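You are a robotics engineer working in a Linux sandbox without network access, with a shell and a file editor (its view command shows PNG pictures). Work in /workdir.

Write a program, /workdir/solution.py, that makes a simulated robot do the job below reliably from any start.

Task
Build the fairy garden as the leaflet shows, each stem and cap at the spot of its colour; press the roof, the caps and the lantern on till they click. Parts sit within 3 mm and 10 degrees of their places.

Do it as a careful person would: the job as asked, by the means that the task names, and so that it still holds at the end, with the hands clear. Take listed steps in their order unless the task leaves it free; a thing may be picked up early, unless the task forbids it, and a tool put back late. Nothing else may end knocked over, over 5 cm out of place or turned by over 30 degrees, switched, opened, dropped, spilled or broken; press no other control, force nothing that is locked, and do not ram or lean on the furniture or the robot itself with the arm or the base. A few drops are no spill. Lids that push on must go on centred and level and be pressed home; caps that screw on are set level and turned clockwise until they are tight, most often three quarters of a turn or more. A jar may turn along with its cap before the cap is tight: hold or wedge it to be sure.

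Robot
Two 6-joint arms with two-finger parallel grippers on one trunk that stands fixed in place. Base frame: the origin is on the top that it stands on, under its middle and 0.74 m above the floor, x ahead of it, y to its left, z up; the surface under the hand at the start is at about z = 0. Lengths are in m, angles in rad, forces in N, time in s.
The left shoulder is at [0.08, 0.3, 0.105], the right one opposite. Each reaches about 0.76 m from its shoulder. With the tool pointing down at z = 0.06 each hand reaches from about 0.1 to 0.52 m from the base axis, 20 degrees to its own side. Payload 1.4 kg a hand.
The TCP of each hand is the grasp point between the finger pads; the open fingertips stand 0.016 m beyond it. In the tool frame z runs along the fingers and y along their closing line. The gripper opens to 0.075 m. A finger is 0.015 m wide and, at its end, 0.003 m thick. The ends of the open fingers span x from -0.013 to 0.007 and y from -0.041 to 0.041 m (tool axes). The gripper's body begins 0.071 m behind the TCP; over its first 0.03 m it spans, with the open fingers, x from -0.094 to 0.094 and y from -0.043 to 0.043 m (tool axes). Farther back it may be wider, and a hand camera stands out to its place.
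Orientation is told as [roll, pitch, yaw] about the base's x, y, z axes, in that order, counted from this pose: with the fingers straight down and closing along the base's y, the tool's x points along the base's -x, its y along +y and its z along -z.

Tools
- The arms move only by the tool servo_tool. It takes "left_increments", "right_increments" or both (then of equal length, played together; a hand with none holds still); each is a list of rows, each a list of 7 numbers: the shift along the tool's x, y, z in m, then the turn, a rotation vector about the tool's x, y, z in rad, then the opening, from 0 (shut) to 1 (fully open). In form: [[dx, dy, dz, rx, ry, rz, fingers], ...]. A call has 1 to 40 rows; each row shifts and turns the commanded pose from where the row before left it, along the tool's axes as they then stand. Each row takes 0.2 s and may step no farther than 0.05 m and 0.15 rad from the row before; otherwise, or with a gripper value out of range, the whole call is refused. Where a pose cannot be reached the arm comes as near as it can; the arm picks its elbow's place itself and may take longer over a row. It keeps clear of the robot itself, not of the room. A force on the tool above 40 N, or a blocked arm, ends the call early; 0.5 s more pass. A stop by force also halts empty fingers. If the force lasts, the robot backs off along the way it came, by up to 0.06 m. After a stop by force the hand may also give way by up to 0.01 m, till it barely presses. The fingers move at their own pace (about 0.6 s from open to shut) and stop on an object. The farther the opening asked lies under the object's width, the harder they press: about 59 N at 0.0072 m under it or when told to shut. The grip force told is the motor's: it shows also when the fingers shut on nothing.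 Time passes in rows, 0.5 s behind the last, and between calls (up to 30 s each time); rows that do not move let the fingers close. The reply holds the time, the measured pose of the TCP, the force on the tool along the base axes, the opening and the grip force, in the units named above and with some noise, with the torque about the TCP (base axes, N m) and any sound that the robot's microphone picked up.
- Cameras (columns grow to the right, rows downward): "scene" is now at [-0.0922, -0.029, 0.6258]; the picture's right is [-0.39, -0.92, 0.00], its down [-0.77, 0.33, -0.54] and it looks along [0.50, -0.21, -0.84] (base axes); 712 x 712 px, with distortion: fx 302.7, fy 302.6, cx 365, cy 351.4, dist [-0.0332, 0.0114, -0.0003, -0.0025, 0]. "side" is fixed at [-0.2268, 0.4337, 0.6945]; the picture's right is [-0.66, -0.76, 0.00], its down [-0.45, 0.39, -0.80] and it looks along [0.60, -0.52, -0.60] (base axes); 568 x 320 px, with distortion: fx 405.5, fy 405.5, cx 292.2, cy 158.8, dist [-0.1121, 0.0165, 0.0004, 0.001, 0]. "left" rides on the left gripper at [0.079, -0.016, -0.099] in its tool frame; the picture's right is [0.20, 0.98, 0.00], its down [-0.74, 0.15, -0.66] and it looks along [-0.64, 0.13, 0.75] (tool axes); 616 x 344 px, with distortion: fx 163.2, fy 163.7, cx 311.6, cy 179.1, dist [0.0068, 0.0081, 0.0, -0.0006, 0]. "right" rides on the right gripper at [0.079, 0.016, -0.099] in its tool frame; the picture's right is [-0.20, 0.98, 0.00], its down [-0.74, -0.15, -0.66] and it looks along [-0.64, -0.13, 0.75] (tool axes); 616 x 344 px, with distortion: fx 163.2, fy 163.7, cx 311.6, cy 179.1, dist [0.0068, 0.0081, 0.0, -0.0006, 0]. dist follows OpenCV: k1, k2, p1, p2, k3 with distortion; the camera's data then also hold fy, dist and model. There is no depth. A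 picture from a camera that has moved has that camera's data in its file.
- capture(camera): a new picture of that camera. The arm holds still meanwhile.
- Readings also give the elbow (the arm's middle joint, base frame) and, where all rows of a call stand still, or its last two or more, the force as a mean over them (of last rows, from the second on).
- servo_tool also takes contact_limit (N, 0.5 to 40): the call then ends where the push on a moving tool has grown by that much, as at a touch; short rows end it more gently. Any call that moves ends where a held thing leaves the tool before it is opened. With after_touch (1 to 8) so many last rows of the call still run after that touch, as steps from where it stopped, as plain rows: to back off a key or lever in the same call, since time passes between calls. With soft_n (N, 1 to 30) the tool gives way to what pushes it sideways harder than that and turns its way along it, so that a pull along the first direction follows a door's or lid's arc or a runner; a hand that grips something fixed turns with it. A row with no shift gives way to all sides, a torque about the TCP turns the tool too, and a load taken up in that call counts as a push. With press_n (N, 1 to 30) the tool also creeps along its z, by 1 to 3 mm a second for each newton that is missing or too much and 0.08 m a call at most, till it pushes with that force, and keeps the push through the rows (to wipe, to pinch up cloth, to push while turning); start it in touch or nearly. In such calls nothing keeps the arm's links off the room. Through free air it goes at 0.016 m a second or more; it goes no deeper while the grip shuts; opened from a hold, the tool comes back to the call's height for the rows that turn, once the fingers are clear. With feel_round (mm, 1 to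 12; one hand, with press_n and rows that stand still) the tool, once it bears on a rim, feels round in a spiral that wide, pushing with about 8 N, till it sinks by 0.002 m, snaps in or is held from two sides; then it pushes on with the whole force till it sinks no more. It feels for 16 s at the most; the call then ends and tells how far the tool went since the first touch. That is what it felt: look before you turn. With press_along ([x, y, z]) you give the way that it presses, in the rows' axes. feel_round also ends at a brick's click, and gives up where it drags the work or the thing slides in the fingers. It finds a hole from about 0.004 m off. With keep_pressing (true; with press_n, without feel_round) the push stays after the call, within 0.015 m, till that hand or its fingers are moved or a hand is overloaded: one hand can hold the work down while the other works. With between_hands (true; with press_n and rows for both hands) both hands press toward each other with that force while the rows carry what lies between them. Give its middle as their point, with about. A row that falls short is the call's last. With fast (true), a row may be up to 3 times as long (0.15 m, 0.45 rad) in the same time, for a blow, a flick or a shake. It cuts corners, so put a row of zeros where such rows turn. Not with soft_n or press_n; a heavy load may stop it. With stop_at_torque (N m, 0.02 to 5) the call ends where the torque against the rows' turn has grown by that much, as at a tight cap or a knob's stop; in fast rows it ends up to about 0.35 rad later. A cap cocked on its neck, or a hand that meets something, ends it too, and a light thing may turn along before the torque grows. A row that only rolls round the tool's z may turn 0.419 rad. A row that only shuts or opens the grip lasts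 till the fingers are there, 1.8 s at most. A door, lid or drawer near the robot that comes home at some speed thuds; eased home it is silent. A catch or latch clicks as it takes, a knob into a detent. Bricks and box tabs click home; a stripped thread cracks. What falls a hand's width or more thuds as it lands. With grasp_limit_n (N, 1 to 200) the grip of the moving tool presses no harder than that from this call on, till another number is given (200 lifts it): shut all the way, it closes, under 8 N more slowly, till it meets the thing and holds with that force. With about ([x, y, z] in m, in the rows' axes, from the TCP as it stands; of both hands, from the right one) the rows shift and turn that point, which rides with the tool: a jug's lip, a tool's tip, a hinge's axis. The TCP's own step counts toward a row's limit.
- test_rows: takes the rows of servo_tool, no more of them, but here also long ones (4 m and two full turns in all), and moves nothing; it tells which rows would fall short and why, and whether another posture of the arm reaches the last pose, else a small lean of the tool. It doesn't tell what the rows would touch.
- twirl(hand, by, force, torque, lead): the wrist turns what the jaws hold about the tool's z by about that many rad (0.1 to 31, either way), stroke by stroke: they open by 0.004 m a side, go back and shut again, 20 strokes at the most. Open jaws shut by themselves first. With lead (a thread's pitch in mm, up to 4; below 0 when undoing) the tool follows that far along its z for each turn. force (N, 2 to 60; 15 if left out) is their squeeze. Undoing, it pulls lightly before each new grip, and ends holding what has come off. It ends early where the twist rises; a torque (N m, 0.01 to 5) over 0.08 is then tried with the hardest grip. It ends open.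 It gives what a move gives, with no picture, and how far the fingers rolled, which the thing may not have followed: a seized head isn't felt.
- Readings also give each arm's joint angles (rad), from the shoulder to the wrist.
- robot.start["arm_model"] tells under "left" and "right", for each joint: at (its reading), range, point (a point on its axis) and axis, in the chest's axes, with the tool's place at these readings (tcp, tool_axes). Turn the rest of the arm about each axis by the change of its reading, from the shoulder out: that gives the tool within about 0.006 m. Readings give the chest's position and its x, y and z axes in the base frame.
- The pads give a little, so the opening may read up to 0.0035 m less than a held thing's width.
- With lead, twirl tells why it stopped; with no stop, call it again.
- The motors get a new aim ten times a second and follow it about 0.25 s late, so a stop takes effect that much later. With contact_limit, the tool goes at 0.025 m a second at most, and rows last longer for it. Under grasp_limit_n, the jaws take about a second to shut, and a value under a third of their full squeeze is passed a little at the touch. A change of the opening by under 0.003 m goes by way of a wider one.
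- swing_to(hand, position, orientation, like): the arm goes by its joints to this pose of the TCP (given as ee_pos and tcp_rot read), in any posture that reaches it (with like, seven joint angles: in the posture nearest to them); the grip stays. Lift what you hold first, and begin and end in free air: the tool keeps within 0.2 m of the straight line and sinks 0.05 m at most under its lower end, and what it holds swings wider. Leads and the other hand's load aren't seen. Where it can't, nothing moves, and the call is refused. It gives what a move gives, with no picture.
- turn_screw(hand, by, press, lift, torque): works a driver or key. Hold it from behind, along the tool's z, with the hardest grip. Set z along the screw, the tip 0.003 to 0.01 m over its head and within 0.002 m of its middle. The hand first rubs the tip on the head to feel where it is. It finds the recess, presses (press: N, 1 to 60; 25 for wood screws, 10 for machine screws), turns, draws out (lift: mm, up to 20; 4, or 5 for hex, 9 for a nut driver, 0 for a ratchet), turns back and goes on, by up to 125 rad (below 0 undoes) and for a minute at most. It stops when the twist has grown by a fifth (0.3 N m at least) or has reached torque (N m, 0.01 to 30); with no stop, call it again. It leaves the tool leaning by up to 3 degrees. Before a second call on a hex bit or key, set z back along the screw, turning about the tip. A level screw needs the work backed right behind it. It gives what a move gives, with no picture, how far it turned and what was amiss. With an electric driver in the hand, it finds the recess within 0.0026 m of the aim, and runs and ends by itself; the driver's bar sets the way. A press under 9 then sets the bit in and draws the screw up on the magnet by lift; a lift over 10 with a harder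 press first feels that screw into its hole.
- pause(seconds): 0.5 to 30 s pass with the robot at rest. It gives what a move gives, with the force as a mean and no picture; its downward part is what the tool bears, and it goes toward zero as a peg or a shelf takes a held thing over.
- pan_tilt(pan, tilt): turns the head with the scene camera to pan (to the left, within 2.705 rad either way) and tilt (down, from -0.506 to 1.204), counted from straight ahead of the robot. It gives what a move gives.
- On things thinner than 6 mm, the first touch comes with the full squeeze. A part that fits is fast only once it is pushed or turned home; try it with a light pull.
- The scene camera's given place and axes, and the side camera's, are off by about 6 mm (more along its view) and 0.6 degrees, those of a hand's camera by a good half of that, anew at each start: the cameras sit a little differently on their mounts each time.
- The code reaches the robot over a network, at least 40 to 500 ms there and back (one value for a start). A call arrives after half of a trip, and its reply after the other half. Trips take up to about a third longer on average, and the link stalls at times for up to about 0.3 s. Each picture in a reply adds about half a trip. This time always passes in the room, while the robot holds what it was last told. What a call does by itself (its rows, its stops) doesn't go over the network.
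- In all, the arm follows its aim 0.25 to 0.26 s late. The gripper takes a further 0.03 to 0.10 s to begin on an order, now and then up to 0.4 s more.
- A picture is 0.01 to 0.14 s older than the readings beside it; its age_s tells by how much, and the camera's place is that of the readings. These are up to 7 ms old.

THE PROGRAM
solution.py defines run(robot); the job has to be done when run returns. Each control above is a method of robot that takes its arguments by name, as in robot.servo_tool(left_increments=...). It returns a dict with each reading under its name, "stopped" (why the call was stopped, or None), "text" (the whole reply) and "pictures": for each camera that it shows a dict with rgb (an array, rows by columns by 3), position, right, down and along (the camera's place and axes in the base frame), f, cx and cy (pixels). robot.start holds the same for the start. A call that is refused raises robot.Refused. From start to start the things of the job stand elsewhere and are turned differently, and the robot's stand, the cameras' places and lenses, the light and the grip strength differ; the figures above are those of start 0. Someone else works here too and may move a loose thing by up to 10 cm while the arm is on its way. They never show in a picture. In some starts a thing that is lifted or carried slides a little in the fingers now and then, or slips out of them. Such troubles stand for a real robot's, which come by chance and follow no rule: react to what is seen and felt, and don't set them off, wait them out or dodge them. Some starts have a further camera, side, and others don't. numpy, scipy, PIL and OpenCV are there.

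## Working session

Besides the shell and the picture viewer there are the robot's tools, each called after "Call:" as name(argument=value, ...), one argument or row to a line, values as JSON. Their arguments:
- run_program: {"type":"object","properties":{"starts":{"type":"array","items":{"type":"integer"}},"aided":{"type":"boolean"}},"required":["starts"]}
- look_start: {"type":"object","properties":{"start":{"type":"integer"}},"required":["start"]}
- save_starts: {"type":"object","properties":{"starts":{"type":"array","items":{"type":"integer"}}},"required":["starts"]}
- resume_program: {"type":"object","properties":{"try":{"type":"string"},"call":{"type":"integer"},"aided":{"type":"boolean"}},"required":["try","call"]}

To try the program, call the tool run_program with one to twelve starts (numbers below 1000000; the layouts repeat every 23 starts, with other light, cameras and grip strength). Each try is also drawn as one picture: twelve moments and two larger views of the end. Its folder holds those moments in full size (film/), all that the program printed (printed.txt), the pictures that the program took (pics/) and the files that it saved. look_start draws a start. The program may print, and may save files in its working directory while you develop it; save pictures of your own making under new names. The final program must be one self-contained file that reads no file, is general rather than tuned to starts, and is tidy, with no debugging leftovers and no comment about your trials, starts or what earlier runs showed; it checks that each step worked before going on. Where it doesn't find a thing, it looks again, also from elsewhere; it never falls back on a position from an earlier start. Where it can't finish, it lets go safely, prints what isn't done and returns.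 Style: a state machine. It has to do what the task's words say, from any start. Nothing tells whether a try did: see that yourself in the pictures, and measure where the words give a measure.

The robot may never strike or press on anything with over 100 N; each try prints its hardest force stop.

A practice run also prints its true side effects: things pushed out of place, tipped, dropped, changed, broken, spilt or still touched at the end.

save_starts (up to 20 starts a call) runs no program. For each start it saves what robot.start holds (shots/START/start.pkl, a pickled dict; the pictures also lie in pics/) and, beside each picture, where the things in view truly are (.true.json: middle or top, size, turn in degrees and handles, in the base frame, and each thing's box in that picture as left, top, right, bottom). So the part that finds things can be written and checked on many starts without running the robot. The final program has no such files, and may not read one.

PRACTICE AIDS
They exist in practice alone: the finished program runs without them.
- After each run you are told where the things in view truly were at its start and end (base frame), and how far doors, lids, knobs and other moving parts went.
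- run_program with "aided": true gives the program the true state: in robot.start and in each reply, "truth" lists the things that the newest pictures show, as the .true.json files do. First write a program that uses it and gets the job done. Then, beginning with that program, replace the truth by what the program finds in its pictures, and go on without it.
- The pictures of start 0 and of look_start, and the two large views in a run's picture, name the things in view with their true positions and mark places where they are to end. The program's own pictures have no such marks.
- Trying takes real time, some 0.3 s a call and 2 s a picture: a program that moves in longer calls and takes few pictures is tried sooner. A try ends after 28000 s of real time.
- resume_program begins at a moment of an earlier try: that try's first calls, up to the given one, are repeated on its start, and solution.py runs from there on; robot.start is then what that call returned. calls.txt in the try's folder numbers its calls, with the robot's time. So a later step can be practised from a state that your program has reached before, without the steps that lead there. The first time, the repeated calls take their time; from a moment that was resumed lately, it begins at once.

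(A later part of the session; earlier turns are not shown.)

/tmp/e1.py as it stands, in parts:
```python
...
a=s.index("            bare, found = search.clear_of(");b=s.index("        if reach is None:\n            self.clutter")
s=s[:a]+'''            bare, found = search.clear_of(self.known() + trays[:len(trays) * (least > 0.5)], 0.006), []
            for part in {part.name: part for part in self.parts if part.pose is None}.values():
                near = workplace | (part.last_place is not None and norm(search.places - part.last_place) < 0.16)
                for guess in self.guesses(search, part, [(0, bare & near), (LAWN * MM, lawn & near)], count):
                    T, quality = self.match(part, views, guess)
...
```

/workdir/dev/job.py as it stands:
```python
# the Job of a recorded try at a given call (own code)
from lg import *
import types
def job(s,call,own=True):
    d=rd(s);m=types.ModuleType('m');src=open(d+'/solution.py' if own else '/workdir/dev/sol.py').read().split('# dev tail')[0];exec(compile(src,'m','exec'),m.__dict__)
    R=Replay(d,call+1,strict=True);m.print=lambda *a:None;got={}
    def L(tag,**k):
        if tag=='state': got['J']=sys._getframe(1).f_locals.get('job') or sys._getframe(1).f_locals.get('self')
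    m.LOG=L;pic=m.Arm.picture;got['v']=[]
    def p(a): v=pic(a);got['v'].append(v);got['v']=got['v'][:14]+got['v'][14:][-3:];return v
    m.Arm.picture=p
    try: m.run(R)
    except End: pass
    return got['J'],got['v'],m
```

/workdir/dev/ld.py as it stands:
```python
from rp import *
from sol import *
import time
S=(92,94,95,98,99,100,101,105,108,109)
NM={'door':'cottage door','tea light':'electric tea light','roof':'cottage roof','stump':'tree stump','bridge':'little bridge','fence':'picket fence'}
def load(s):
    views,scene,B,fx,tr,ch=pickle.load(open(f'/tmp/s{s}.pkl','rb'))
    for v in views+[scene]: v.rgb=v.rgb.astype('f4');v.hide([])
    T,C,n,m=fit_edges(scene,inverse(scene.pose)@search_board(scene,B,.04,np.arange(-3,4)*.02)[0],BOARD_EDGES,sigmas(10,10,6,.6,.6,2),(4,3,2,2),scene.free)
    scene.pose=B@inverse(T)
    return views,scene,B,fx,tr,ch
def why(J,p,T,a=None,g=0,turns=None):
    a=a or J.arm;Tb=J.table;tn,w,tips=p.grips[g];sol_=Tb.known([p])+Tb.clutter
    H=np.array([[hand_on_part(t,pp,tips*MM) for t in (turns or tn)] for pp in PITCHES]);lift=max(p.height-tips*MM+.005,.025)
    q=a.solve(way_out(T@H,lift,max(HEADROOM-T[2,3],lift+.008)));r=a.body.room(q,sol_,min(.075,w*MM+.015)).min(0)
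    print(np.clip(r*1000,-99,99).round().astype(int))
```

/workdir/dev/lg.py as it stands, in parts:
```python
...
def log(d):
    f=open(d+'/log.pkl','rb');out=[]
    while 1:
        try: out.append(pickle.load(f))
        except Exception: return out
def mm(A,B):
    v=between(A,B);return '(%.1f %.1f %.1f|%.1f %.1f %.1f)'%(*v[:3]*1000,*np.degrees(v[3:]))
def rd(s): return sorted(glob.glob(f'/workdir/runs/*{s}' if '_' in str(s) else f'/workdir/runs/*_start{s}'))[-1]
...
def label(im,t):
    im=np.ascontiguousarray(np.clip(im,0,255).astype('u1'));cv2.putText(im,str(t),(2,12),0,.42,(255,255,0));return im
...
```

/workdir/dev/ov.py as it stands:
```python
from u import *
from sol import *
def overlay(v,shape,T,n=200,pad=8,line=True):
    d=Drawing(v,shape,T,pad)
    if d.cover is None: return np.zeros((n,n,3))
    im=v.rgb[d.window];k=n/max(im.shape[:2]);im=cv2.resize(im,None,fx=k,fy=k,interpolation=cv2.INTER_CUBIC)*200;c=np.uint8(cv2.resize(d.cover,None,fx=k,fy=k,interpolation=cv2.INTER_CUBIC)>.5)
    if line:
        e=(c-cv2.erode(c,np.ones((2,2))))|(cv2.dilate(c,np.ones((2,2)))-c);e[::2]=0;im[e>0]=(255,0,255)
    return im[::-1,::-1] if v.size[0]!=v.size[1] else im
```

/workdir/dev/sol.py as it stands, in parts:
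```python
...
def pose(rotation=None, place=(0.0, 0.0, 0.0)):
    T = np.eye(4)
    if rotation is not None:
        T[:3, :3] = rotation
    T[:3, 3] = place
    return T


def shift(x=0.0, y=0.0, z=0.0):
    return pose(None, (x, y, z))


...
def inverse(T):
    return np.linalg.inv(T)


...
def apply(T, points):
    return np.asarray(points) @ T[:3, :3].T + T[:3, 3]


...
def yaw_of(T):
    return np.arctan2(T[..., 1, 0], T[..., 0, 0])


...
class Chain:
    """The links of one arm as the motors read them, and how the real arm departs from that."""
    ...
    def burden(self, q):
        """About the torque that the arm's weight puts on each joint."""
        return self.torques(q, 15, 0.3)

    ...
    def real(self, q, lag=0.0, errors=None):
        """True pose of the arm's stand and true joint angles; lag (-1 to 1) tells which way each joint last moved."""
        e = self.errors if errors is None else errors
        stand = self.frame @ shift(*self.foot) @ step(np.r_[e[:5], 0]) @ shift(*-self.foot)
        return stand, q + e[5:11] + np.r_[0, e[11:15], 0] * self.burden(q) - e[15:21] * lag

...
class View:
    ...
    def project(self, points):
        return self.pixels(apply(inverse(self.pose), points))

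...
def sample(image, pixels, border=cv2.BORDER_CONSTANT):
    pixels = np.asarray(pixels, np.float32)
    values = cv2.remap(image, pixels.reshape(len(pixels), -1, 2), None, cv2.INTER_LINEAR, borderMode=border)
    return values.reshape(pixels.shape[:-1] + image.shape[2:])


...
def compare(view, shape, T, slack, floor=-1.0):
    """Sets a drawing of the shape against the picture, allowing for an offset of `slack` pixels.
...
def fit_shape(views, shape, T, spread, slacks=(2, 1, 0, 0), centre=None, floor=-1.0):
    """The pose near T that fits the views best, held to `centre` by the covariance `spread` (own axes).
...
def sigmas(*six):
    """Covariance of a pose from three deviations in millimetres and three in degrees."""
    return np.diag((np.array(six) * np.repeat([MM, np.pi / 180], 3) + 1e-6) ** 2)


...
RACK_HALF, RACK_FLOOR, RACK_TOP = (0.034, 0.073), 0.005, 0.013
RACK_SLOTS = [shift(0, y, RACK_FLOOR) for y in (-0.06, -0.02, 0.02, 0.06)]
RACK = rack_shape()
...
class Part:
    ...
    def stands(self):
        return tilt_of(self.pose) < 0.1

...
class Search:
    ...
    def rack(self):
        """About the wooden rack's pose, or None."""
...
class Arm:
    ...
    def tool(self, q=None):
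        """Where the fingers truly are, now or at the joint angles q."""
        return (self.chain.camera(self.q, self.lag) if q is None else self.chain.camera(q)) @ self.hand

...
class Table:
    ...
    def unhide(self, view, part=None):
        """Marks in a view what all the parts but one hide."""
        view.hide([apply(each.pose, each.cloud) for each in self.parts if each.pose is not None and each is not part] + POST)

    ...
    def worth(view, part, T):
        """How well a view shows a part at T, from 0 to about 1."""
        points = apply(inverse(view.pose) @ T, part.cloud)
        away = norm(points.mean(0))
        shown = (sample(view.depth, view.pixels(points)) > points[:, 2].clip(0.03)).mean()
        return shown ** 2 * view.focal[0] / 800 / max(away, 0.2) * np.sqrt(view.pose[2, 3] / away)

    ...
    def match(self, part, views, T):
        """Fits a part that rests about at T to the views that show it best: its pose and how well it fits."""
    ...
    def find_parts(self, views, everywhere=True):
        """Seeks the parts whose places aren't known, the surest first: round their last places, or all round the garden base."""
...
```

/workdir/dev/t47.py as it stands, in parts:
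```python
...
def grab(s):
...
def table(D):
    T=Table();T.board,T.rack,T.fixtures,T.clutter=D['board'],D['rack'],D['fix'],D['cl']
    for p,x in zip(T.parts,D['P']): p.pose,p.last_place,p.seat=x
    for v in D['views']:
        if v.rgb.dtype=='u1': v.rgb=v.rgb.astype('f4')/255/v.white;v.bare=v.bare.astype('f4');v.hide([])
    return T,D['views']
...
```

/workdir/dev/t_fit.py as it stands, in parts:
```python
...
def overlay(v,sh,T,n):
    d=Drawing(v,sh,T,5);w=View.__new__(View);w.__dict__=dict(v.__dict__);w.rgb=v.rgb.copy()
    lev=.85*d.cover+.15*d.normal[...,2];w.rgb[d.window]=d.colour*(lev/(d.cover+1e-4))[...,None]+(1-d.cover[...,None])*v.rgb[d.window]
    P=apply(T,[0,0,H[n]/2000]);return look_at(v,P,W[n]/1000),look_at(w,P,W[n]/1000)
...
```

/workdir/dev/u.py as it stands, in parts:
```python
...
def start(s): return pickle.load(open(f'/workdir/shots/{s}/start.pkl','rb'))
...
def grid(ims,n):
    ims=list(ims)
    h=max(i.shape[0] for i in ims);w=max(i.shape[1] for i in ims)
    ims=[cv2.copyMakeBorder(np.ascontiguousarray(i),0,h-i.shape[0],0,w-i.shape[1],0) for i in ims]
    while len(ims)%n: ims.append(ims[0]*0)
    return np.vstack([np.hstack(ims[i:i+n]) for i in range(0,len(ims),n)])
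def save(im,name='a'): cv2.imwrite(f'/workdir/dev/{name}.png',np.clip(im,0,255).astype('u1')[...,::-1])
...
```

View /workdir/dev/a.png

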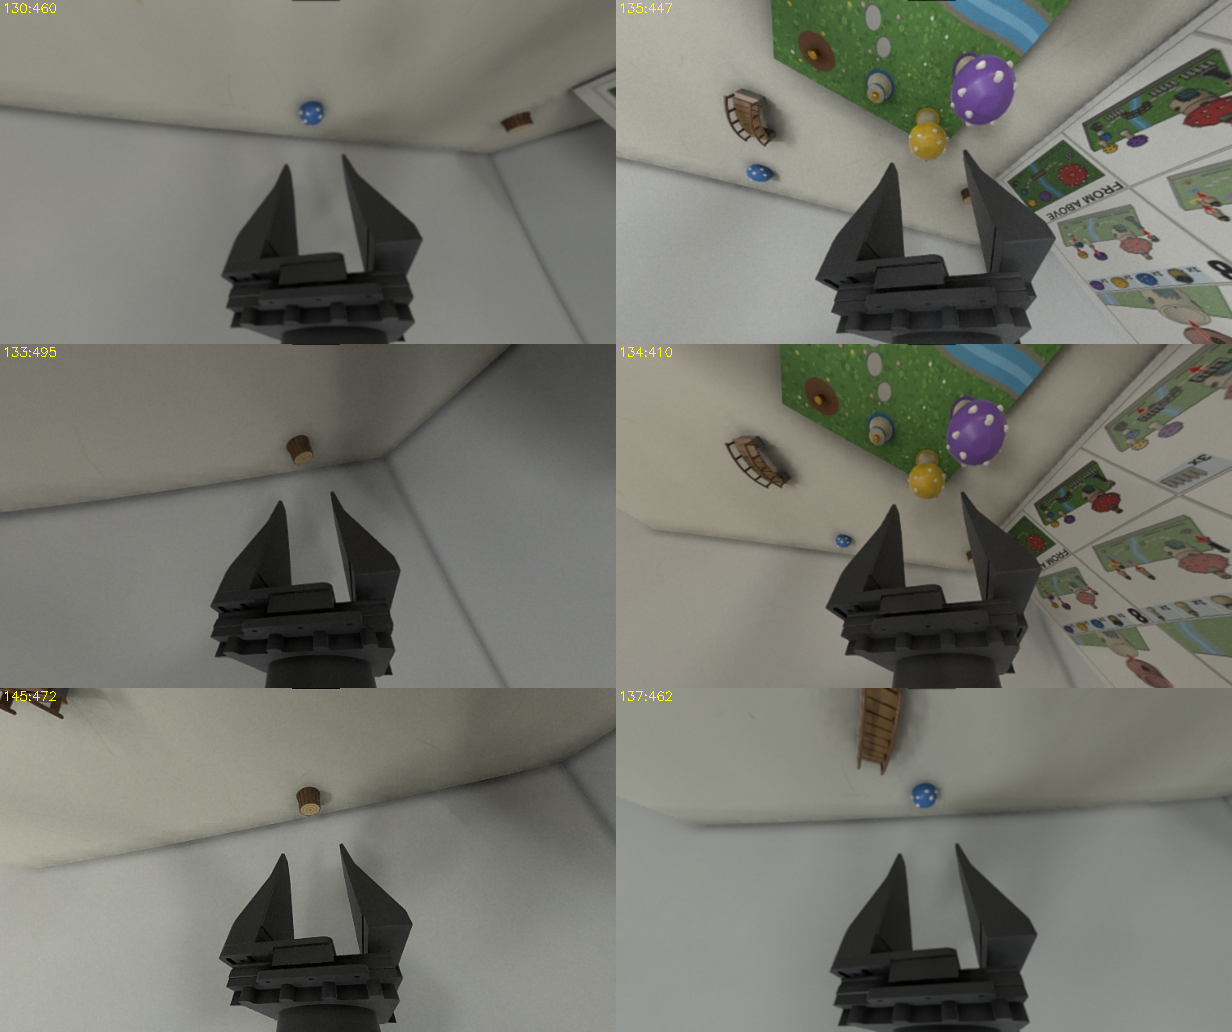

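```bash
cd /workdir/dev; export OMP_NUM_THREADS=1 OPENBLAS_NUM_THREADS=1; cat > t53.py <<'E'
from job import *
for s,c in eval(sys.argv[1]):
    J,V,m=job(s,c);W=J.table.fixtures.get('wall');a=J.arm
    T=W.pose@shift(0,.2,-.5);v=V[-1];x=apply(inverse(T),a.tool()[:3,3])[0]
    ys=np.arange(-.03,.0301,.004)
    pr=[sample(v.rgb.mean(2),v.project(apply(T,np.array([(x+dx,y,0) for dx in (-.06,-.05,-.04,-.03,.03,.04,.05,.06)])))).mean() for y in ys]
    print(s,c,'wall y %.3f yaw %.2f'%(T[1,3],yaw_of(T)),'frame yaw %.3f'%yaw_of(a.chain.real(a.q[None])[0]),(np.array(pr)/max(pr)*100).round().astype(int),'min at %.0f'%(ys[np.argmin(pr)]*1000),flush=True)
E
(python t53.py "(128,521),(129,454),(132,487),(134,412),(136,329)" > /tmp/o1 2>&1 &); python t53.py "(130,460),(135,449),(133,495),(137,462),(145,472),(131,319)"; cat /tmp/o1
```

```text
130 460 wall y -0.691 yaw 0.00 frame yaw 0.000 [ 99  96  92  86  79  73  75  85  89  92  96  97  98 100 100  98] min at -10
135 449 wall y -0.697 yaw 0.01 frame yaw 0.000 [100  98  97  94  88  78  69  64  79  83  86  91  92  95  97 100] min at -2
133 495 wall y -0.796 yaw 0.00 frame yaw -0.000 [100  98  96  93  87  80  75  70  74  84  85  88  88  88  89  88] min at -2
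137 462 wall y -0.697 yaw 0.00 frame yaw -0.000 [100  99  97  94  91  85  78  73  71  82  88  90  92  94  95  97] min at 2
145 472 wall y -0.751 yaw 0.01 frame yaw -0.000 [100  98  96  93  86  79  74  69  81  84  87  89  91  92  94  95] min at -2
131 319 wall y -0.697 yaw 0.02 frame yaw 0.000 [100  97  95  89  82  76  73  78  86  89  91  93  94  96  99 100] min at -6
128 521 wall y -0.799 yaw -0.04 frame yaw 0.000 [100  99  97  95  93  90  85  78  72  68  77  85  87  89  90  92] min at 6
129 454 wall y -0.600 yaw -0.01 frame yaw 0.000 [100  99  98  96  93  88  80  73  69  74  84  86  89  91  93  93] min at 2
132 487 wall y -0.809 yaw 0.00 frame yaw 0.000 [100  98  98  97  96  94  92  87  80  73  66  70  79  82  86  88] min at 10
134 412 wall y -0.703 yaw -0.03 frame yaw -0.000 [100  99  98  96  95  92  87  78  70  64  72  78  82  86  90  91] min at 6
136 329 wall y -0.603 yaw 0.00 frame yaw 0.000 [100  99  97  95  92  88  82  75  69  69  81  83  86  88  90  90] min at 6
```

```bash
cd /workdir/dev; export OMP_NUM_THREADS=1 OPENBLAS_NUM_THREADS=1; cat t36.py; python t36.py 018; cat > t54.py <<'E'
from lg import *
ch=Chain('right',start(0)['arm_model']['right']['range'])
for s,a,b in((127,219,224),(129,392,396),(128,546,553)):
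    for e in log(rd(s)):
        if e['tag']=='nudge' and a<=e['call']<=b: print(s,e['call'],'gap',e['gap'].round(1),'way',e['way'],'want',(e['wanted']*1000).round().astype(int),'e',(e['e']*1000).round().astype(int),'trim',(e['trim']*1000).round().astype(int)[1:4],ch.burden(e['q'])[1:4].round(1))
E
python t54.py
```

```text
# where parts went in, in pinch axes, and the verify offsets
from tr import *
import collections
rows=collections.defaultdict(list)
for d in sorted(glob.glob(f'../runs/{sys.argv[1]}_*')):
    L=log(d)
    for e in L:
        t=e['tag']
        if t=='grip': p=np.arcsin(e['hold'][2,0])
        if t=='probe': P=e
        if t=='verify':
            R=(P['part']@P['pinch'])[:2,:2]
            rows[e['name']].append((p,*(P['landing'][:2]@R*1000),*between(e['old']@e['pinch'],e['T']@e['pinch'])[[0,1,5]]*[1000,1000,57.3],e['quality']))
for n,R in rows.items():
    R=np.array(R);print('%-13s n%2d'%(n,len(R)),'in x %4.1f~%.1f y %4.1f~%.1f'%(np.median(R[:,1]),R[:,1].std(),np.median(R[:,2]),R[:,2].std()),'| verify x %4.1f~%.1f y %4.1f~%.1f yaw %4.1f~%.1f q %.2f..%.2f'%(*[f(R[:,i]) for i in(3,4,5) for f in(np.median,np.std)],R[:,6].min(),R[:,6].max()))
print(np.array(rows['roof']).round(2))
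127 219 gap [ 1.2 -1.1  2.8  0.3 -0.5  0. ] way [0 1 0 0 1 0] want [ 0 -6  0  0  9  0] e [ 0  9 -4  1 -4  0] trim [1 0 1] [7.4 4.7 0.9]
127 221 gap [ 0.7 -0.8  3.9  0.6 -0.5  0.1] way [0 1 0 0 1 0] want [ 0 -7  0  0  5  0] e [-1 -2  2 -3  0  0] trim [-3  0  1] [7.4 4.7 0.9]
127 222 gap [-0.  -0.8 -1.   0.4  0.5  0.2] way [0 0 0 1 1 1] want [0 0 0 7 2 4] e [ 2 -1  0 -6  1  3] trim [0 0 1] [7.4 4.7 0.9]
127 223 gap [-0.  -1.4 -1.5  0.2  0.6  0.5] way [1 0 1 0 1 1] want [ -4   0   5   0 -15 -10] e [-2  0 16 -1  2  2] trim [ 0 -7  1] [7.4 4.7 0.9]
127 224 gap [ 1.7  2.7  5.6  0.7 -1.   0.3] way [0 0 1 0 1 1] want [  0   0 -16   0  -9  -6] e [ 1  0 11  0  4  4] trim [ 0 -7  1] [7.4 4.7 0.9]
129 392 gap [-0.9 -0.4 -1.2  0.2 -0.3 -0.1] way [0 0 1 0 1 0] want [0 0 3 0 5 0] e [ 0  0 -7  0  1  0] trim [ 0 -4  1] [6.8 4.2 0.5]
129 393 gap [-1.5  0.5 -2.1  0.5 -0.2  0. ] way [0 0 1 0 0 1] want [0 0 6 0 0 5] e [ 1  1 -6  1  1  0] trim [ 0 -1  1] [6.8 4.2 0.5]
129 394 gap [-1.3  0.  -1.4  0.5 -0.4  0.1] way [0 0 1 0 0 0] want [0 0 5 0 0 0] e [ 2 -1 13 -2  0 -1] trim [0 1 1] [6.8 4.2 0.5]
129 395 gap [ 2.1 -1.9  3.4  0.1 -1.5 -0. ] way [1 1 0 1 1 0] want [-4 -6  0 -8 -7  0] e [ 2  5 -3  1  3  1] trim [ 4  0 -6] [6.8 4.2 0.5]
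129 396 gap [ 0.1 -0.5  1.7  0.1 -0.5  0.1] way [0 1 0 0 1 0] want [ 0 -4  0  0  2  0] e [ 0  9 -2  0  3  0] trim [2 0 1] [6.8 4.2 0.5]
128 546 gap [ 0.8 -1.2  1.5 -0.6 -0.   0.1] way [0 1 0 1 0 1] want [  0 -16   0  -7   0  -3] e [ 0  5  0 -3  0  0] trim [ 7  0 -7] [6.9 3.8 0. ]
128 548 gap [-1.   0.5 -1.2 -0.5  0.7 -0.1] way [ 0  0  1  1 -1  1] want [ 0  0  8 -4  4  5] e [  0   0  13 -10   8  -4] trim [ 0 -4 -6] [6.9 3.8 0. ]
128 549 gap [ 1.4  0.   2.2 -0.3 -0.5 -0. ] way [ 0  1  0  0 -1  0] want [ 0 -7  0  0 -8  0] e [ -2 -17  17  -1   2   0] trim [ 5  0 -1] [6.9 3.8 0. ]
128 550 gap [ 2.3 -1.4 -3.7  0.   0.2  0. ] way [1 1 0 1 0 1] want [  3   8   0 -13   0  -6] e [-4 -9  0  6  0 -3] trim [ 7  0 -2] [6.9 3.8 0. ]
128 551 gap [ 2.   0.2 -3.9  0.3  0.4 -0.3] way [1 1 0 1 0 1] want [ 4  9  0 -6  0  3] e [  2  -2  17 -11   6   3] trim [ 7  0 -4] [6.9 3.8 0. ]
128 553 gap [ 0.7 -1.4  2.8  0.2 -0.  -0.4] way [0 0 1 1 0 1] want [  0   0 -11   7   0  -3] e [ -1   0 -20   9   1  -5] trim [ 0 -7  0] [6.9 3.8 0. ]Traceback (most recent call last):
  File "/workdir/dev/t36.py", line 13, in <module>
    rows[e['name']].append((p,*(P['landing'][:2]@R*1000),*between(e['old']@e['pinch'],e['T']@e['pinch'])[[0,1,5]]*[1000,1000,57.3],e['quality']))
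                                                                  ~~~~~~~~^~~~~~~~~~~
ValueError: matmul: Input operand 1 does not have enough dimensions (has 0, gufunc core with signature (n?,k),(k,m?)->(n?,m?) requires 1)
```

```bash
cd /workdir/dev; export OMP_NUM_THREADS=1 OPENBLAS_NUM_THREADS=1; sed -i "s/if t=='verify':/if t=='verify' and e['pinch'] is not None:/; \$d" t36.py; python t36.py 018; cat > t55.py <<'E'
from lg import *
ch=Chain('right',start(0)['arm_model']['right']['range'])
N=[];Fo=[]
for d in sorted(glob.glob(f'../runs/{sys.argv[1]}_*')):
    for e in log(d):
        if e['tag']=='nudge': N.append((e['way'],e['wanted']*1e3,e['e']*1e3,e['trim']*1e3,ch.burden(e['q']),[int(d[-3:])]*6))
        if e['tag']=='follow': Fo.append((e['lead'],e['e']*1e3,ch.burden(e['q'])))
N=np.array(N);Fo=np.array(Fo);print(len(N))
pc=lambda x:np.percentile(x,[3,16,50,84,97]).round().astype(int) if len(x)>8 else ''
for j in (1,2):
  for lo,hi in ((0,3),(3,4.5),(4.5,6),(6,9)):
    m=(N[:,4,1]>lo)&(N[:,4,1]<=hi)
    print('J',j+1,'load2',lo,hi,'| way0',(m&(N[:,0,j]==0)).sum(),pc(N[m&(N[:,0,j]==0),2,j]),'| up',(k:=m&(N[:,0,j]==1)&(N[:,1,j]<0)).sum(),pc(N[k,2,j]),'| down',(k:=m&(N[:,0,j]==1)&(N[:,1,j]>0)).sum(),pc(N[k,2,j]),'trim',pc(N[k,3,j]))
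    m=(Fo[:,2,1]>lo)&(Fo[:,2,1]<=hi);print('     follow +',pc(Fo[m&(Fo[:,0,j]==1),1,j]),'-',pc(Fo[m&(Fo[:,0,j]==-1),1,j]))
E
python t55.py 018
```

```text
door          n11 in x -0.0~0.3 y  0.2~0.2 | verify x -0.8~0.5 y  0.1~0.2 yaw  0.3~0.8 q 0.99..1.56
tea light     n12 in x -0.0~0.9 y  0.0~0.3 | verify x -0.1~0.5 y -0.0~0.3 yaw  0.0~0.0 q 1.01..1.10
lower storey  n12 in x -0.8~0.6 y  0.2~0.2 | verify x -0.2~0.3 y -0.0~0.2 yaw  1.8~1.3 q 1.08..1.21
upper storey  n12 in x -0.0~0.5 y -0.1~0.3 | verify x  0.7~0.5 y -0.1~0.4 yaw -0.5~1.0 q 1.10..1.17
roof          n12 in x -0.0~0.4 y -0.1~0.5 | verify x -0.7~0.5 y  0.1~0.4 yaw  0.0~0.0 q 1.10..1.17
chimney pot   n12 in x  0.0~0.3 y  0.1~0.3 | verify x -0.0~0.8 y  0.1~0.4 yaw -0.0~0.0 q 1.09..1.17
lamp post     n12 in x  0.2~0.3 y  0.0~0.3 | verify x -0.2~0.6 y  0.1~0.1 yaw -0.0~0.0 q 0.74..0.92
tall stem     n12 in x -0.4~0.5 y  0.0~0.2 | verify x -0.4~0.1 y -0.1~0.1 yaw -0.0~0.0 q 1.09..1.22
medium stem   n12 in x -0.0~0.5 y -0.0~0.3 | verify x -0.3~0.1 y -0.1~0.1 yaw -0.0~0.0 q 1.11..1.20
short stem    n12 in x  0.0~0.7 y  0.0~0.2 | verify x -0.1~0.2 y -0.1~0.2 yaw  0.0~0.0 q 1.29..1.39
lantern       n12 in x -0.1~0.6 y  0.1~0.3 | verify x -0.2~0.2 y -0.1~0.4 yaw  0.9~1.9 q 0.75..1.15
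purple cap    n12 in x -0.3~0.4 y -0.2~0.3 | verify x -1.0~0.2 y -0.1~0.2 yaw -0.0~0.0 q 1.19..1.25
yellow cap    n12 in x  0.1~0.2 y  0.0~0.3 | verify x -1.0~0.2 y -0.1~0.2 yaw -0.0~0.0 q 1.07..1.14
blue cap      n12 in x  0.3~0.4 y -0.0~0.3 | verify x -0.5~0.4 y  0.1~0.2 yaw  0.0~0.0 q 1.00..1.09
stump         n12 in x  1.4~1.3 y -0.1~0.4 | verify x -0.1~0.2 y  0.0~0.2 yaw  0.0~0.0 q 0.89..1.05
bridge        n12 in x  0.1~0.4 y -0.1~0.4 | verify x  0.8~0.8 y -0.2~0.1 yaw  0.1~0.3 q 1.03..1.14
fence         n34 in x  0.1~0.8 y -0.1~0.2 | verify x -0.0~0.4 y  0.3~0.4 yaw -0.1~0.4 q 1.14..1.58
1630
J 2 load2 0 3 | way0 60 [-1 -1  0  0  1] | up 119 [-6 -3  1  4  8] | down 81 [-7 -3  0  4  7] trim [-3 -1  1  3  6]
     follow + [-9 -4 -1  3  6] - [-12  -8  -4   0   4]
J 2 load2 3 4.5 | way0 255 [-1 -1  0  0  1] | up 204 [-5 -3  1  5  8] | down 193 [-7 -4  0  4  8] trim [-2  0  2  4  6]
     follow + [-6 -3  0  3  6] - [-9 -4  0  4  8]
J 2 load2 4.5 6 | way0 139 [-1  0  0  0  1] | up 100 [-7 -3  0  3  7] | down 255 [-7 -5 -2  3  7] trim [-2  0  2  4  7]
     follow + [-8 -4  0  4  8] - [-5  0  3  7 10]
J 2 load2 6 9 | way0 80 [-1 -1  0  0  1] | up 42 [-11  -3   1   4   9] | down 102 [-18  -6  -2   3   8] trim [-1  0  2  6  7]
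     follow + [-11  -5   0   5  11] - [-4  0  3  8 11]
J 3 load2 0 3 | way0 191 [-1 -1  0  0  1] | up 10 [-3 -2 -1  3  4] | down 59 [-7 -3  0  3  6] trim [-5 -3 -1  1  2]
     follow + [-7 -3  0  3  8] - [-8 -5 -1  2  6]
J 3 load2 3 4.5 | way0 600 [-1 -1  0  0  1] | up 0  | down 52 [-7 -5  1  5 11] trim [-7 -4 -1  1  2]
     follow + [-8 -4  0  4  8] - [-8 -4  0  4  7]
J 3 load2 4.5 6 | way0 473 [-1 -1  0  0  1] | up 3  | down 18 [-6 -4  0  7 16] trim [-6 -3 -1  1  3]
     follow + [-9 -5  0  4 10] - [-13  -6  -1   5  12]
J 3 load2 6 9 | way0 192 [-2 -1  0  1  6] | up 17 [-18  -7  -1   7  11] | down 15 [-10  -7   3  11  15] trim [-7 -6 -3  1  1]
     follow + [-11  -5   3   9  16] - [-17  -9   1   8  18]
```

```bash
cd /workdir/dev; export OMP_NUM_THREADS=1 OPENBLAS_NUM_THREADS=1; sed -n '/^class Drawing/,$p' ../src/34_shape.py; cat ov.py; (python t47.py 132 > /tmp/o1 2>&1 &); python t47.py 128; cat /tmp/o1
```

```text
class Drawing:
    """How a shape would look in a view: colour, cover, normal and depth within a window."""

    def __init__(self, view, shape, T, margin, fine=3):
        self.cover = None
        C = inverse(view.pose) @ T
        centres, normals = apply(C, shape.centres), shape.normals @ C[:3, :3].T
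        facing = (centres * normals).sum(1)
        shown = np.flatnonzero((facing < -1e-6) & (centres[:, 2] > 0.02))
        if len(shown) == 0:
            return
        shown = shown[np.argsort(shape.lead[shown] - norm(centres[shown]))]
        corners = apply(C, shape.corners[shown])
        pixels = view.pixels(corners)
        low = np.maximum(pixels.min((0, 1)) - margin, 0).astype(int)
        high = np.minimum(pixels.max((0, 1)) + margin + 2, view.size).astype(int)
        if (high - low <= margin + 3).any():
            return
        self.window = np.s_[low[1]:high[1], low[0]:high[0]]
        faces = np.zeros((high - low)[::-1] * fine, np.uint16)
        for number, face in enumerate((((pixels - low + 0.5) * fine - 0.5) * 16).round().astype(np.int32), 1):
            cv2.fillConvexPoly(faces, face, number, 8, 4)
        table = np.zeros((2, len(shown) + 1, 4), np.float32)
        table[0, 1:, :3], table[1, 1:, :3], table[:, 1:, 3] = shape.colours[shown], shape.normals[shown] @ T[:3, :3].T, 1
        colour, normal = (cv2.resize(column.take(faces, 0), high - low, interpolation=cv2.INTER_AREA) for column in table)
        self.colour, self.normal, self.cover = colour[..., :3], normal[..., :3], colour[..., 3]
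        face = faces[fine // 2::fine, fine // 2::fine].astype(int) - 1
        slant = np.minimum((normals[shown][face] * view.grid[self.window]).sum(2), -1e-6)
        depth = np.clip(facing[shown][face] / slant, corners[..., 2].min(1)[face], corners[..., 2].max(1)[face])
        self.depth = np.where(face >= 0, depth, FAR).astype(np.float32)


def fill(image, known, sigma):
    """A smoothed image in which what is known spreads over the rest."""
    both = np.dstack([image * known[..., None], known])
    both = blur(both, sigma) + 0.003 * cv2.blur(both, (25, 25)) + 1e-6 * both.mean((0, 1))
    return both[..., :-1] / (both[..., -1:] + 1e-12)


def compare(view, shape, T, slack, floor=-1.0):
    """Sets a drawing of the shape against the picture, allowing for an offset of `slack` pixels.

    What lies under the height `floor` counts as hidden.
    Returns the normal equations for a better pose, and the misfit with and without the shape.
    """
    drawing = Drawing(view, shape, T, 6 + 2 * slack)
    if drawing.cover is None or (drawing.depth < FAR).sum() < 12:
        return np.zeros((6, 6)), np.zeros(6), 0.0, 0.0
    seen = view.rgb[drawing.window]
    colour, normal, cover = (blur(layer, 0.7) for layer in (drawing.colour, drawing.normal, drawing.cover))
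    depth = fill(drawing.depth[..., None], np.float32(drawing.depth < FAR), 0.8)
    surface = view.grid[drawing.window] * depth
    free = (view.depth[drawing.window] > depth[..., 0]) & (surface @ view.pose[2, :3] + view.pose[2, 3] > floor)
    free = cv2.erode(np.float32(free), np.ones((3, 3)))
    away = cv2.distanceTransform(np.uint8(drawing.cover < 0.5), cv2.DIST_L2, 3)
    behind = fill(seen, np.clip(away - 1.4 - slack, 0, 1) * free, 1.5)
    weight = free * (away < 3 + 1.5 * slack)
    own = seen - (1 - cover[..., None]) * behind

    # Light: a level that depends on the way a face turns, and a slowly changing shade.
    terms = np.dstack([np.ones_like(cover), normal / (cover[..., None] + 1e-4)])
    power, product = (colour ** 2).sum(2), (colour * own).sum(2)
    stray = ((own - colour * (product / (power + 1e-4))[..., None]) ** 2).sum(2)
    trust = weight * cover ** 2 / (1 + stray / 0.08 ** 2)
    flat_terms = terms.reshape(-1, 4)
    firm = 0.02 * (trust * power).sum() + 0.01
    light = np.linalg.solve(flat_terms.T @ (flat_terms * (trust * power).reshape(-1, 1)) + firm * np.eye(4),
                            flat_terms.T @ (trust * product).ravel() + firm * DAYLIGHT)
    level = np.clip(terms @ np.float32(light), 0.35, 1.5)
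    firm = 0.15 * (trust * power).sum() / (trust.sum() + 1e-3) + 1e-4
    shade = (blur(trust * level * product, 3 + 2 * slack) + firm) / (blur(trust * level ** 2 * power, 3 + 2 * slack) + firm)
    colour, shade = colour * level[..., None], np.clip(shade, 0.7, 1.3)[..., None]

    slopes = [shade * np.gradient(colour, axis=axis) - behind * np.gradient(cover, axis=axis)[..., None] for axis in (1, 0)]
    layers = [layer @ CONTRAST for layer in (own - shade * colour, seen - behind, *slopes)]
    gap, plain, *slopes = (blur(layer * free[..., None], 0.7 * slack) for layer in layers) if slack else layers
    misfit, without = (gap ** 2).sum(2), (plain ** 2).sum(2)
    usual = np.median(misfit[weight > 0]) + 0.015 ** 2 if weight.any() else 1.0
    slopes = np.stack(slopes, -1)[weight > 0]
    steep = (slopes ** 2).sum((1, 2))
    scale = usual + steep * (0.4 + 0.5 * slack) ** 2
    root = np.sqrt(1 / (1 + misfit[weight > 0] / scale / 3) / scale / 12)[:, None]
    C = inverse(view.pose) @ T
    flow = motion(view, surface[weight > 0].astype(float), C[:3, 3], C[:3, :3])
    J = (-(slopes * root[..., None]) @ flow).reshape(-1, 6)
    cost = [(weight * np.log1p(each / 0.06 ** 2)).sum() for each in (misfit, without)]
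    return J.T @ J, J.T @ (gap[weight > 0] * root).ravel(), *cost


def fit_shape(views, shape, T, spread, slacks=(2, 1, 0, 0), centre=None, floor=-1.0):
    """The pose near T that fits the views best, held to `centre` by the covariance `spread` (own axes).

    Returns the pose and the share of the pictures' contrast there that the shape explains.
    """
    centre = T if centre is None else centre
    prior = np.linalg.inv(spread)
    for slack in slacks:
        H, g, misfit, without = (sum(terms) for terms in zip(*(compare(view, shape, T, slack, floor) for view in views)))
        T = T @ step(np.linalg.solve(H + prior, 1.2 * g - prior @ between(centre, T)))
    return T, (without - misfit) / (without + 10)


def sigmas(*six):
    """Covariance of a pose from three deviations in millimetres and three in degrees."""
    return np.diag((np.array(six) * np.repeat([MM, np.pi / 180], 3) + 1e-6) ** 2)


def spread_about(T, spread):
    """A covariance that is given in the axes of the pose T, as it is in the frame that T is given in."""
    A = np.kron(np.eye(2), T[:3, :3])
    A[:3, 3:] = np.cross(T[:3, 3], T[:3, :3].T).T
    return A @ spread @ A.T
from u import *
from sol import *
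def overlay(v,shape,T,n=200,pad=8,line=True):
    d=Drawing(v,shape,T,pad)
    if d.cover is None: return np.zeros((n,n,3))
    im=v.rgb[d.window];k=n/max(im.shape[:2]);im=cv2.resize(im,None,fx=k,fy=k,interpolation=cv2.INTER_CUBIC)*200;c=np.uint8(cv2.resize(d.cover,None,fx=k,fy=k,interpolation=cv2.INTER_CUBIC)>.5)
    if line:
        e=(c-cv2.erode(c,np.ones((2,2))))|(cv2.dilate(c,np.ones((2,2)))-c);e[::2]=0;im[e>0]=(255,0,255)
    return im[::-1,::-1] if v.size[0]!=v.size[1] else im
128 38 None 11s 18 [('bridge', 0.6, array([ 0.102, -0.585,  0.   ]), 0)] missing ['door']
128 57 None 1s 0 [] missing ['door']
128 140 None 1s 0 [] missing ['door']
128 160 None 1s 0 [] missing ['door']
128 759 False 4s 1 [('fence', 0.68, array([ 0.074, -0.054,  0.002]), 90)] missing ['door']
132 39 None 7s 19 [] missing []
132 235 False 1s 1 [('chimney pot', 1.06, array([ 0.459, -0.281,  0.   ]), 0)] missing []
132 645 False 3s 1 [('fence', 0.7, array([ 0.384, -0.015,  0.002]), 90)] missing []
```

```bash
cd /workdir/dev; export OMP_NUM_THREADS=1 OPENBLAS_NUM_THREADS=1; cat > t56.py <<'E'
from t47 import *
ims=[]
for s,i in(('128',0),('128',1),('128',4),('132',2)):
    D=grab(s)[i];T,V=table(D);r0=T.rack;T.find_parts(V,D['reach'] in(None,True))
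    print(s,i,'before',None if r0 is None else r0[:2,3],'rack',None if T.rack is None else (T.rack[:2,3],np.degrees(yaw_of(T.rack))),[p.pose[:3,3] for p in T.parts if p.racked and p.pose is not None])
    if T.rack is not None:
      for v in sorted(V,key=lambda v:T.worth(v,T.parts[0],T.rack))[-3:]: ims.append(label(overlay(v,RACK,T.rack,300,25),f'{s} {i}'))
for s in (128,132):
  for e in log(rd(s)):
    if e['tag']=='rack': print(s,e['call'],round(float(e['quality']),2),e['T'][:2,3],np.degrees(yaw_of(e['T'])).round())
save(grid(ims,3))
E
python t56.py
```

```text
128 0 before None rack (array([ 0.1498, -0.072 ]), np.float64(-104.74553999845284)) [array([ 0.1334, -0.0678,  0.005 ]), array([ 0.1709, -0.0776,  0.005 ]), array([ 0.2094, -0.088 ,  0.005 ])]
128 1 before [ 0.1498 -0.072 ] rack (array([ 0.1498, -0.072 ]), np.float64(-104.74553999845284)) [array([ 0.1334, -0.0678,  0.005 ]), array([ 0.1709, -0.0776,  0.005 ]), array([ 0.2094, -0.088 ,  0.005 ])]
128 4 before [ 0.1581 -0.0749] rack (array([ 0.1581, -0.0749]), np.float64(-104.31677751587968)) [array([ 0.2315, -0.2898,  0.013 ]), array([ 0.2387, -0.3453,  0.013 ]), array([ 0.074 , -0.0543,  0.0023])]
132 2 before [ 0.2844 -0.0708] rack (array([ 0.2844, -0.0708]), np.float64(-87.441035586519)) [array([ 0.3152, -0.3103,  0.013 ]), array([ 0.2427, -0.2759,  0.013 ]), array([ 0.3838, -0.0153,  0.0023]), array([ 0.2636, -0.0713,  0.005 ])]
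128 37 0.38 [ 0.1498 -0.072 ] -105.0
128 661 0.52 [ 0.1548 -0.0748] -105.0
128 722 0.49 [ 0.1551 -0.0743] -104.0
128 750 0.44 [ 0.1581 -0.0749] -104.0
132 38 0.35 [ 0.2848 -0.0707] -88.0
132 41 0.52 [ 0.2844 -0.0688] -87.0
132 607 0.57 [ 0.285  -0.0703] -88.0
132 636 0.58 [ 0.2844 -0.0708] -87.0
132 661 0.54 [ 0.2837 -0.0699] -87.0
```

View /workdir/dev/a.png

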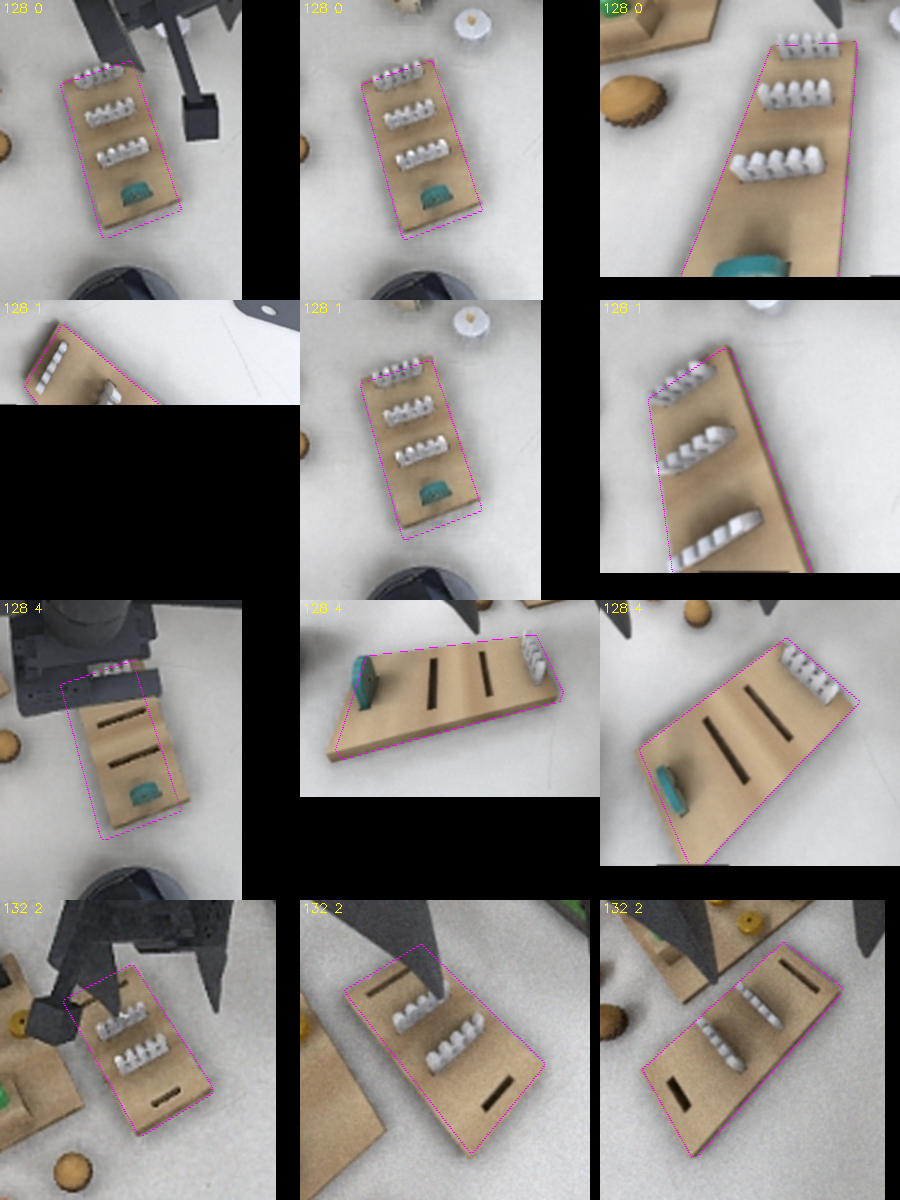

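```bash
cd /workdir/dev; export OMP_NUM_THREADS=1 OPENBLAS_NUM_THREADS=1; cat > t56.py <<'E'
from t47 import *
ims=[]
for s,i,k,sl in(('128',0,0,0),('128',1,0,0),('132',2,-1,2)):
    D=grab(s)[i];T,V=table(D);r0=T.rack;T.find_parts(V,D['reach'] in(None,True));p=T.parts[k]
    if s=='132':
        for o in T.parts:
            if o.racked and o.pose is not None and not o.stands(): o.pose=None;p=o
    for v in V: T.unhide(v)
    G=T.rack@RACK_SLOTS[sl];print(s,G[:3,3],T.match(p,V,G)[1])
    for v in sorted(V,key=lambda v:T.worth(v,p,G))[-3:]:
        F,q=fit_shape([v],p.shape,G,sigmas(2,3,0,0,0,1),(3,2,1,1,0),floor=RACK_TOP)
        print('  worth %.2f'%T.worth(v,p,G),compare(v,p.shape,G,0,RACK_TOP)[2:],'free',mm(G,F),q/.5)
        ims.append(label(overlay(v,p.shape,G,260,12),f'{s} {i}'))
save(grid(ims,3))
E
python t56.py; sed -n '/^class View/,/^def motion/p' ../src/30_view.py
```

```text
128 [ 0.0918 -0.0567  0.005 ] -0.21028315
  worth 0.00 (np.float32(354.5932), np.float32(265.5301)) free (-2.1 -0.8 0.0|-0.0 -0.0 -0.2) -0.2383485
  worth 0.61 (np.float32(277.07208), np.float32(374.2845)) free (1.4 2.5 0.0|-0.0 0.0 0.0) 0.97689056
  worth 0.62 (np.float32(277.4796), np.float32(235.76692)) free (1.9 3.0 0.0|-0.0 0.0 0.0) 0.6683524
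128 [ 0.0918 -0.0567  0.005 ] 0.072222434
  worth 0.00 (0.0, 0.0) free (0.0 0.0 0.0|-0.0 0.0 -0.0) 0.0
  worth 0.00 (0.0, 0.0) free (0.0 0.0 0.0|-0.0 0.0 -0.0) 0.0
  worth 0.62 (np.float32(341.04596), np.float32(256.65024)) free (1.5 5.2 0.0|-0.0 0.0 0.0) 0.86961335
132 [ 0.3044 -0.0699  0.005 ] 0.53284174
  worth 0.43 (np.float32(459.09534), np.float32(627.95667)) free (-1.5 -4.7 -0.0|0.0 -0.0 0.1) 1.2625104
  worth 0.82 (np.float32(556.0246), np.float32(796.38214)) free (0.8 -1.1 -0.0|0.0 0.0 0.5) 0.58067393
  worth 0.93 (np.float32(464.22064), np.float32(373.41077)) free (0.4 -4.8 -0.0|0.0 0.0 -0.2) 0.7106603
class View:
    """A picture, scaled so that the table is white, with its lens and pose."""

    grids = {}

    def __init__(self, picture, white=None):
        self.rgb = np.asarray(picture["rgb"], np.float32) / 255
        self.focal = np.array([picture["f"], picture.get("fy", picture["f"])])
        self.centre = np.array([picture["cx"], picture["cy"]])
        self.dist = np.array(picture.get("dist", np.zeros(5)), float)
        axes = np.array([picture["right"], picture["down"], picture["along"]]).T
        self.told = pose(Rotation.from_matrix(axes).as_matrix(), picture["position"])
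        self.pose = self.told
        self.size = np.array(self.rgb.shape[1::-1])
        self.bare = np.full(self.rgb.shape[:2], FAR, np.float32)
        self.hide([])
        lens = (*self.focal, *self.centre, *self.dist)
        if lens not in self.grids:
            self.grids[lens] = np.float32(self.rays(np.indices(self.size).T))
        self.grid = self.grids[lens]
        self.white = self.table_colour(white)
        self.rgb /= self.white

    def table_colour(self, fallback):
        x, y = np.mgrid[0.0:0.5:0.008, -0.5:0.3:0.008].reshape(2, -1)
        points = apply(inverse(self.pose), np.c_[x, y, 0 * x])
        pixels = self.pixels(points)
        pixels = pixels[self.inside(pixels) & (points[:, 2] > 0.03)].astype(int)
        colours = self.rgb[pixels[:, 1], pixels[:, 0]]
        colours = colours[(colours.min(1) > 0.76 * colours.max(1)) & (colours.min(1) > 0.32)]
        if len(colours) < 40:
            return np.percentile(self.rgb, 80, axis=(0, 1)).astype(np.float32) if fallback is None else fallback
        level = colours.mean(1, keepdims=True)
        return (np.median(colours / level, axis=0) * np.percentile(level, 70)).astype(np.float32)

    def hide(self, clouds):
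        """Notes what stands in the way besides the robot: the hull of each cloud of points."""
        self.depth = self.bare.copy()
        for points in sorted((apply(inverse(self.pose), cloud) for cloud in clouds), key=lambda p: -norm(p.mean(0))):
            if points[:, 2].min() > 0.01:
                hull = cv2.convexHull(np.int32(self.pixels(points) * 16))
                cv2.fillConvexPoly(self.depth, hull, float(points[:, 2].mean()), 8, 4)
        self.depth = np.minimum(self.depth, self.bare)
        self.free = np.float32(self.depth == FAR)

    def pixels(self, points):
        """Pixels of points given in the camera's frame."""
        depth = np.maximum(points[..., 2], 1e-3)
        x, y = points[..., 0] / depth, points[..., 1] / depth
        k1, k2, p1, p2, k3 = self.dist
        r2 = np.minimum(x * x + y * y, 6.0)
        x, y = np.clip(x, -8, 8), np.clip(y, -8, 8)
        radial = 1 + r2 * (k1 + r2 * (k2 + r2 * k3))
        return np.stack([x * radial + 2 * p1 * x * y + p2 * (r2 + 2 * x * x),
                         y * radial + p1 * (r2 + 2 * y * y) + 2 * p2 * x * y], -1) * self.focal + self.centre

    def project(self, points):
        return self.pixels(apply(inverse(self.pose), points))

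    def rays(self, pixels):
        """Directions, in the camera's frame and with unit depth, in which pixels look."""
        pixels = np.asarray(pixels, float)
        rays = np.concatenate([(pixels - self.centre) / self.focal, np.ones(pixels.shape[:-1] + (1,))], -1)
        for _ in range(12):
            rays[..., :2] += 0.7 * (pixels - self.pixels(rays)) / self.focal
        return rays

    def inside(self, pixels, border=0):
        return ((pixels >= border) & (pixels <= self.size - 1 - border)).all(-1)


def sample(image, pixels, border=cv2.BORDER_CONSTANT):
    pixels = np.asarray(pixels, np.float32)
    values = cv2.remap(image, pixels.reshape(len(pixels), -1, 2), None, cv2.INTER_LINEAR, borderMode=border)
    return values.reshape(pixels.shape[:-1] + image.shape[2:])


def blur(image, sigma):
    return cv2.GaussianBlur(image, (0, 0), sigma)


def motion(view, points, origin, axes):
```

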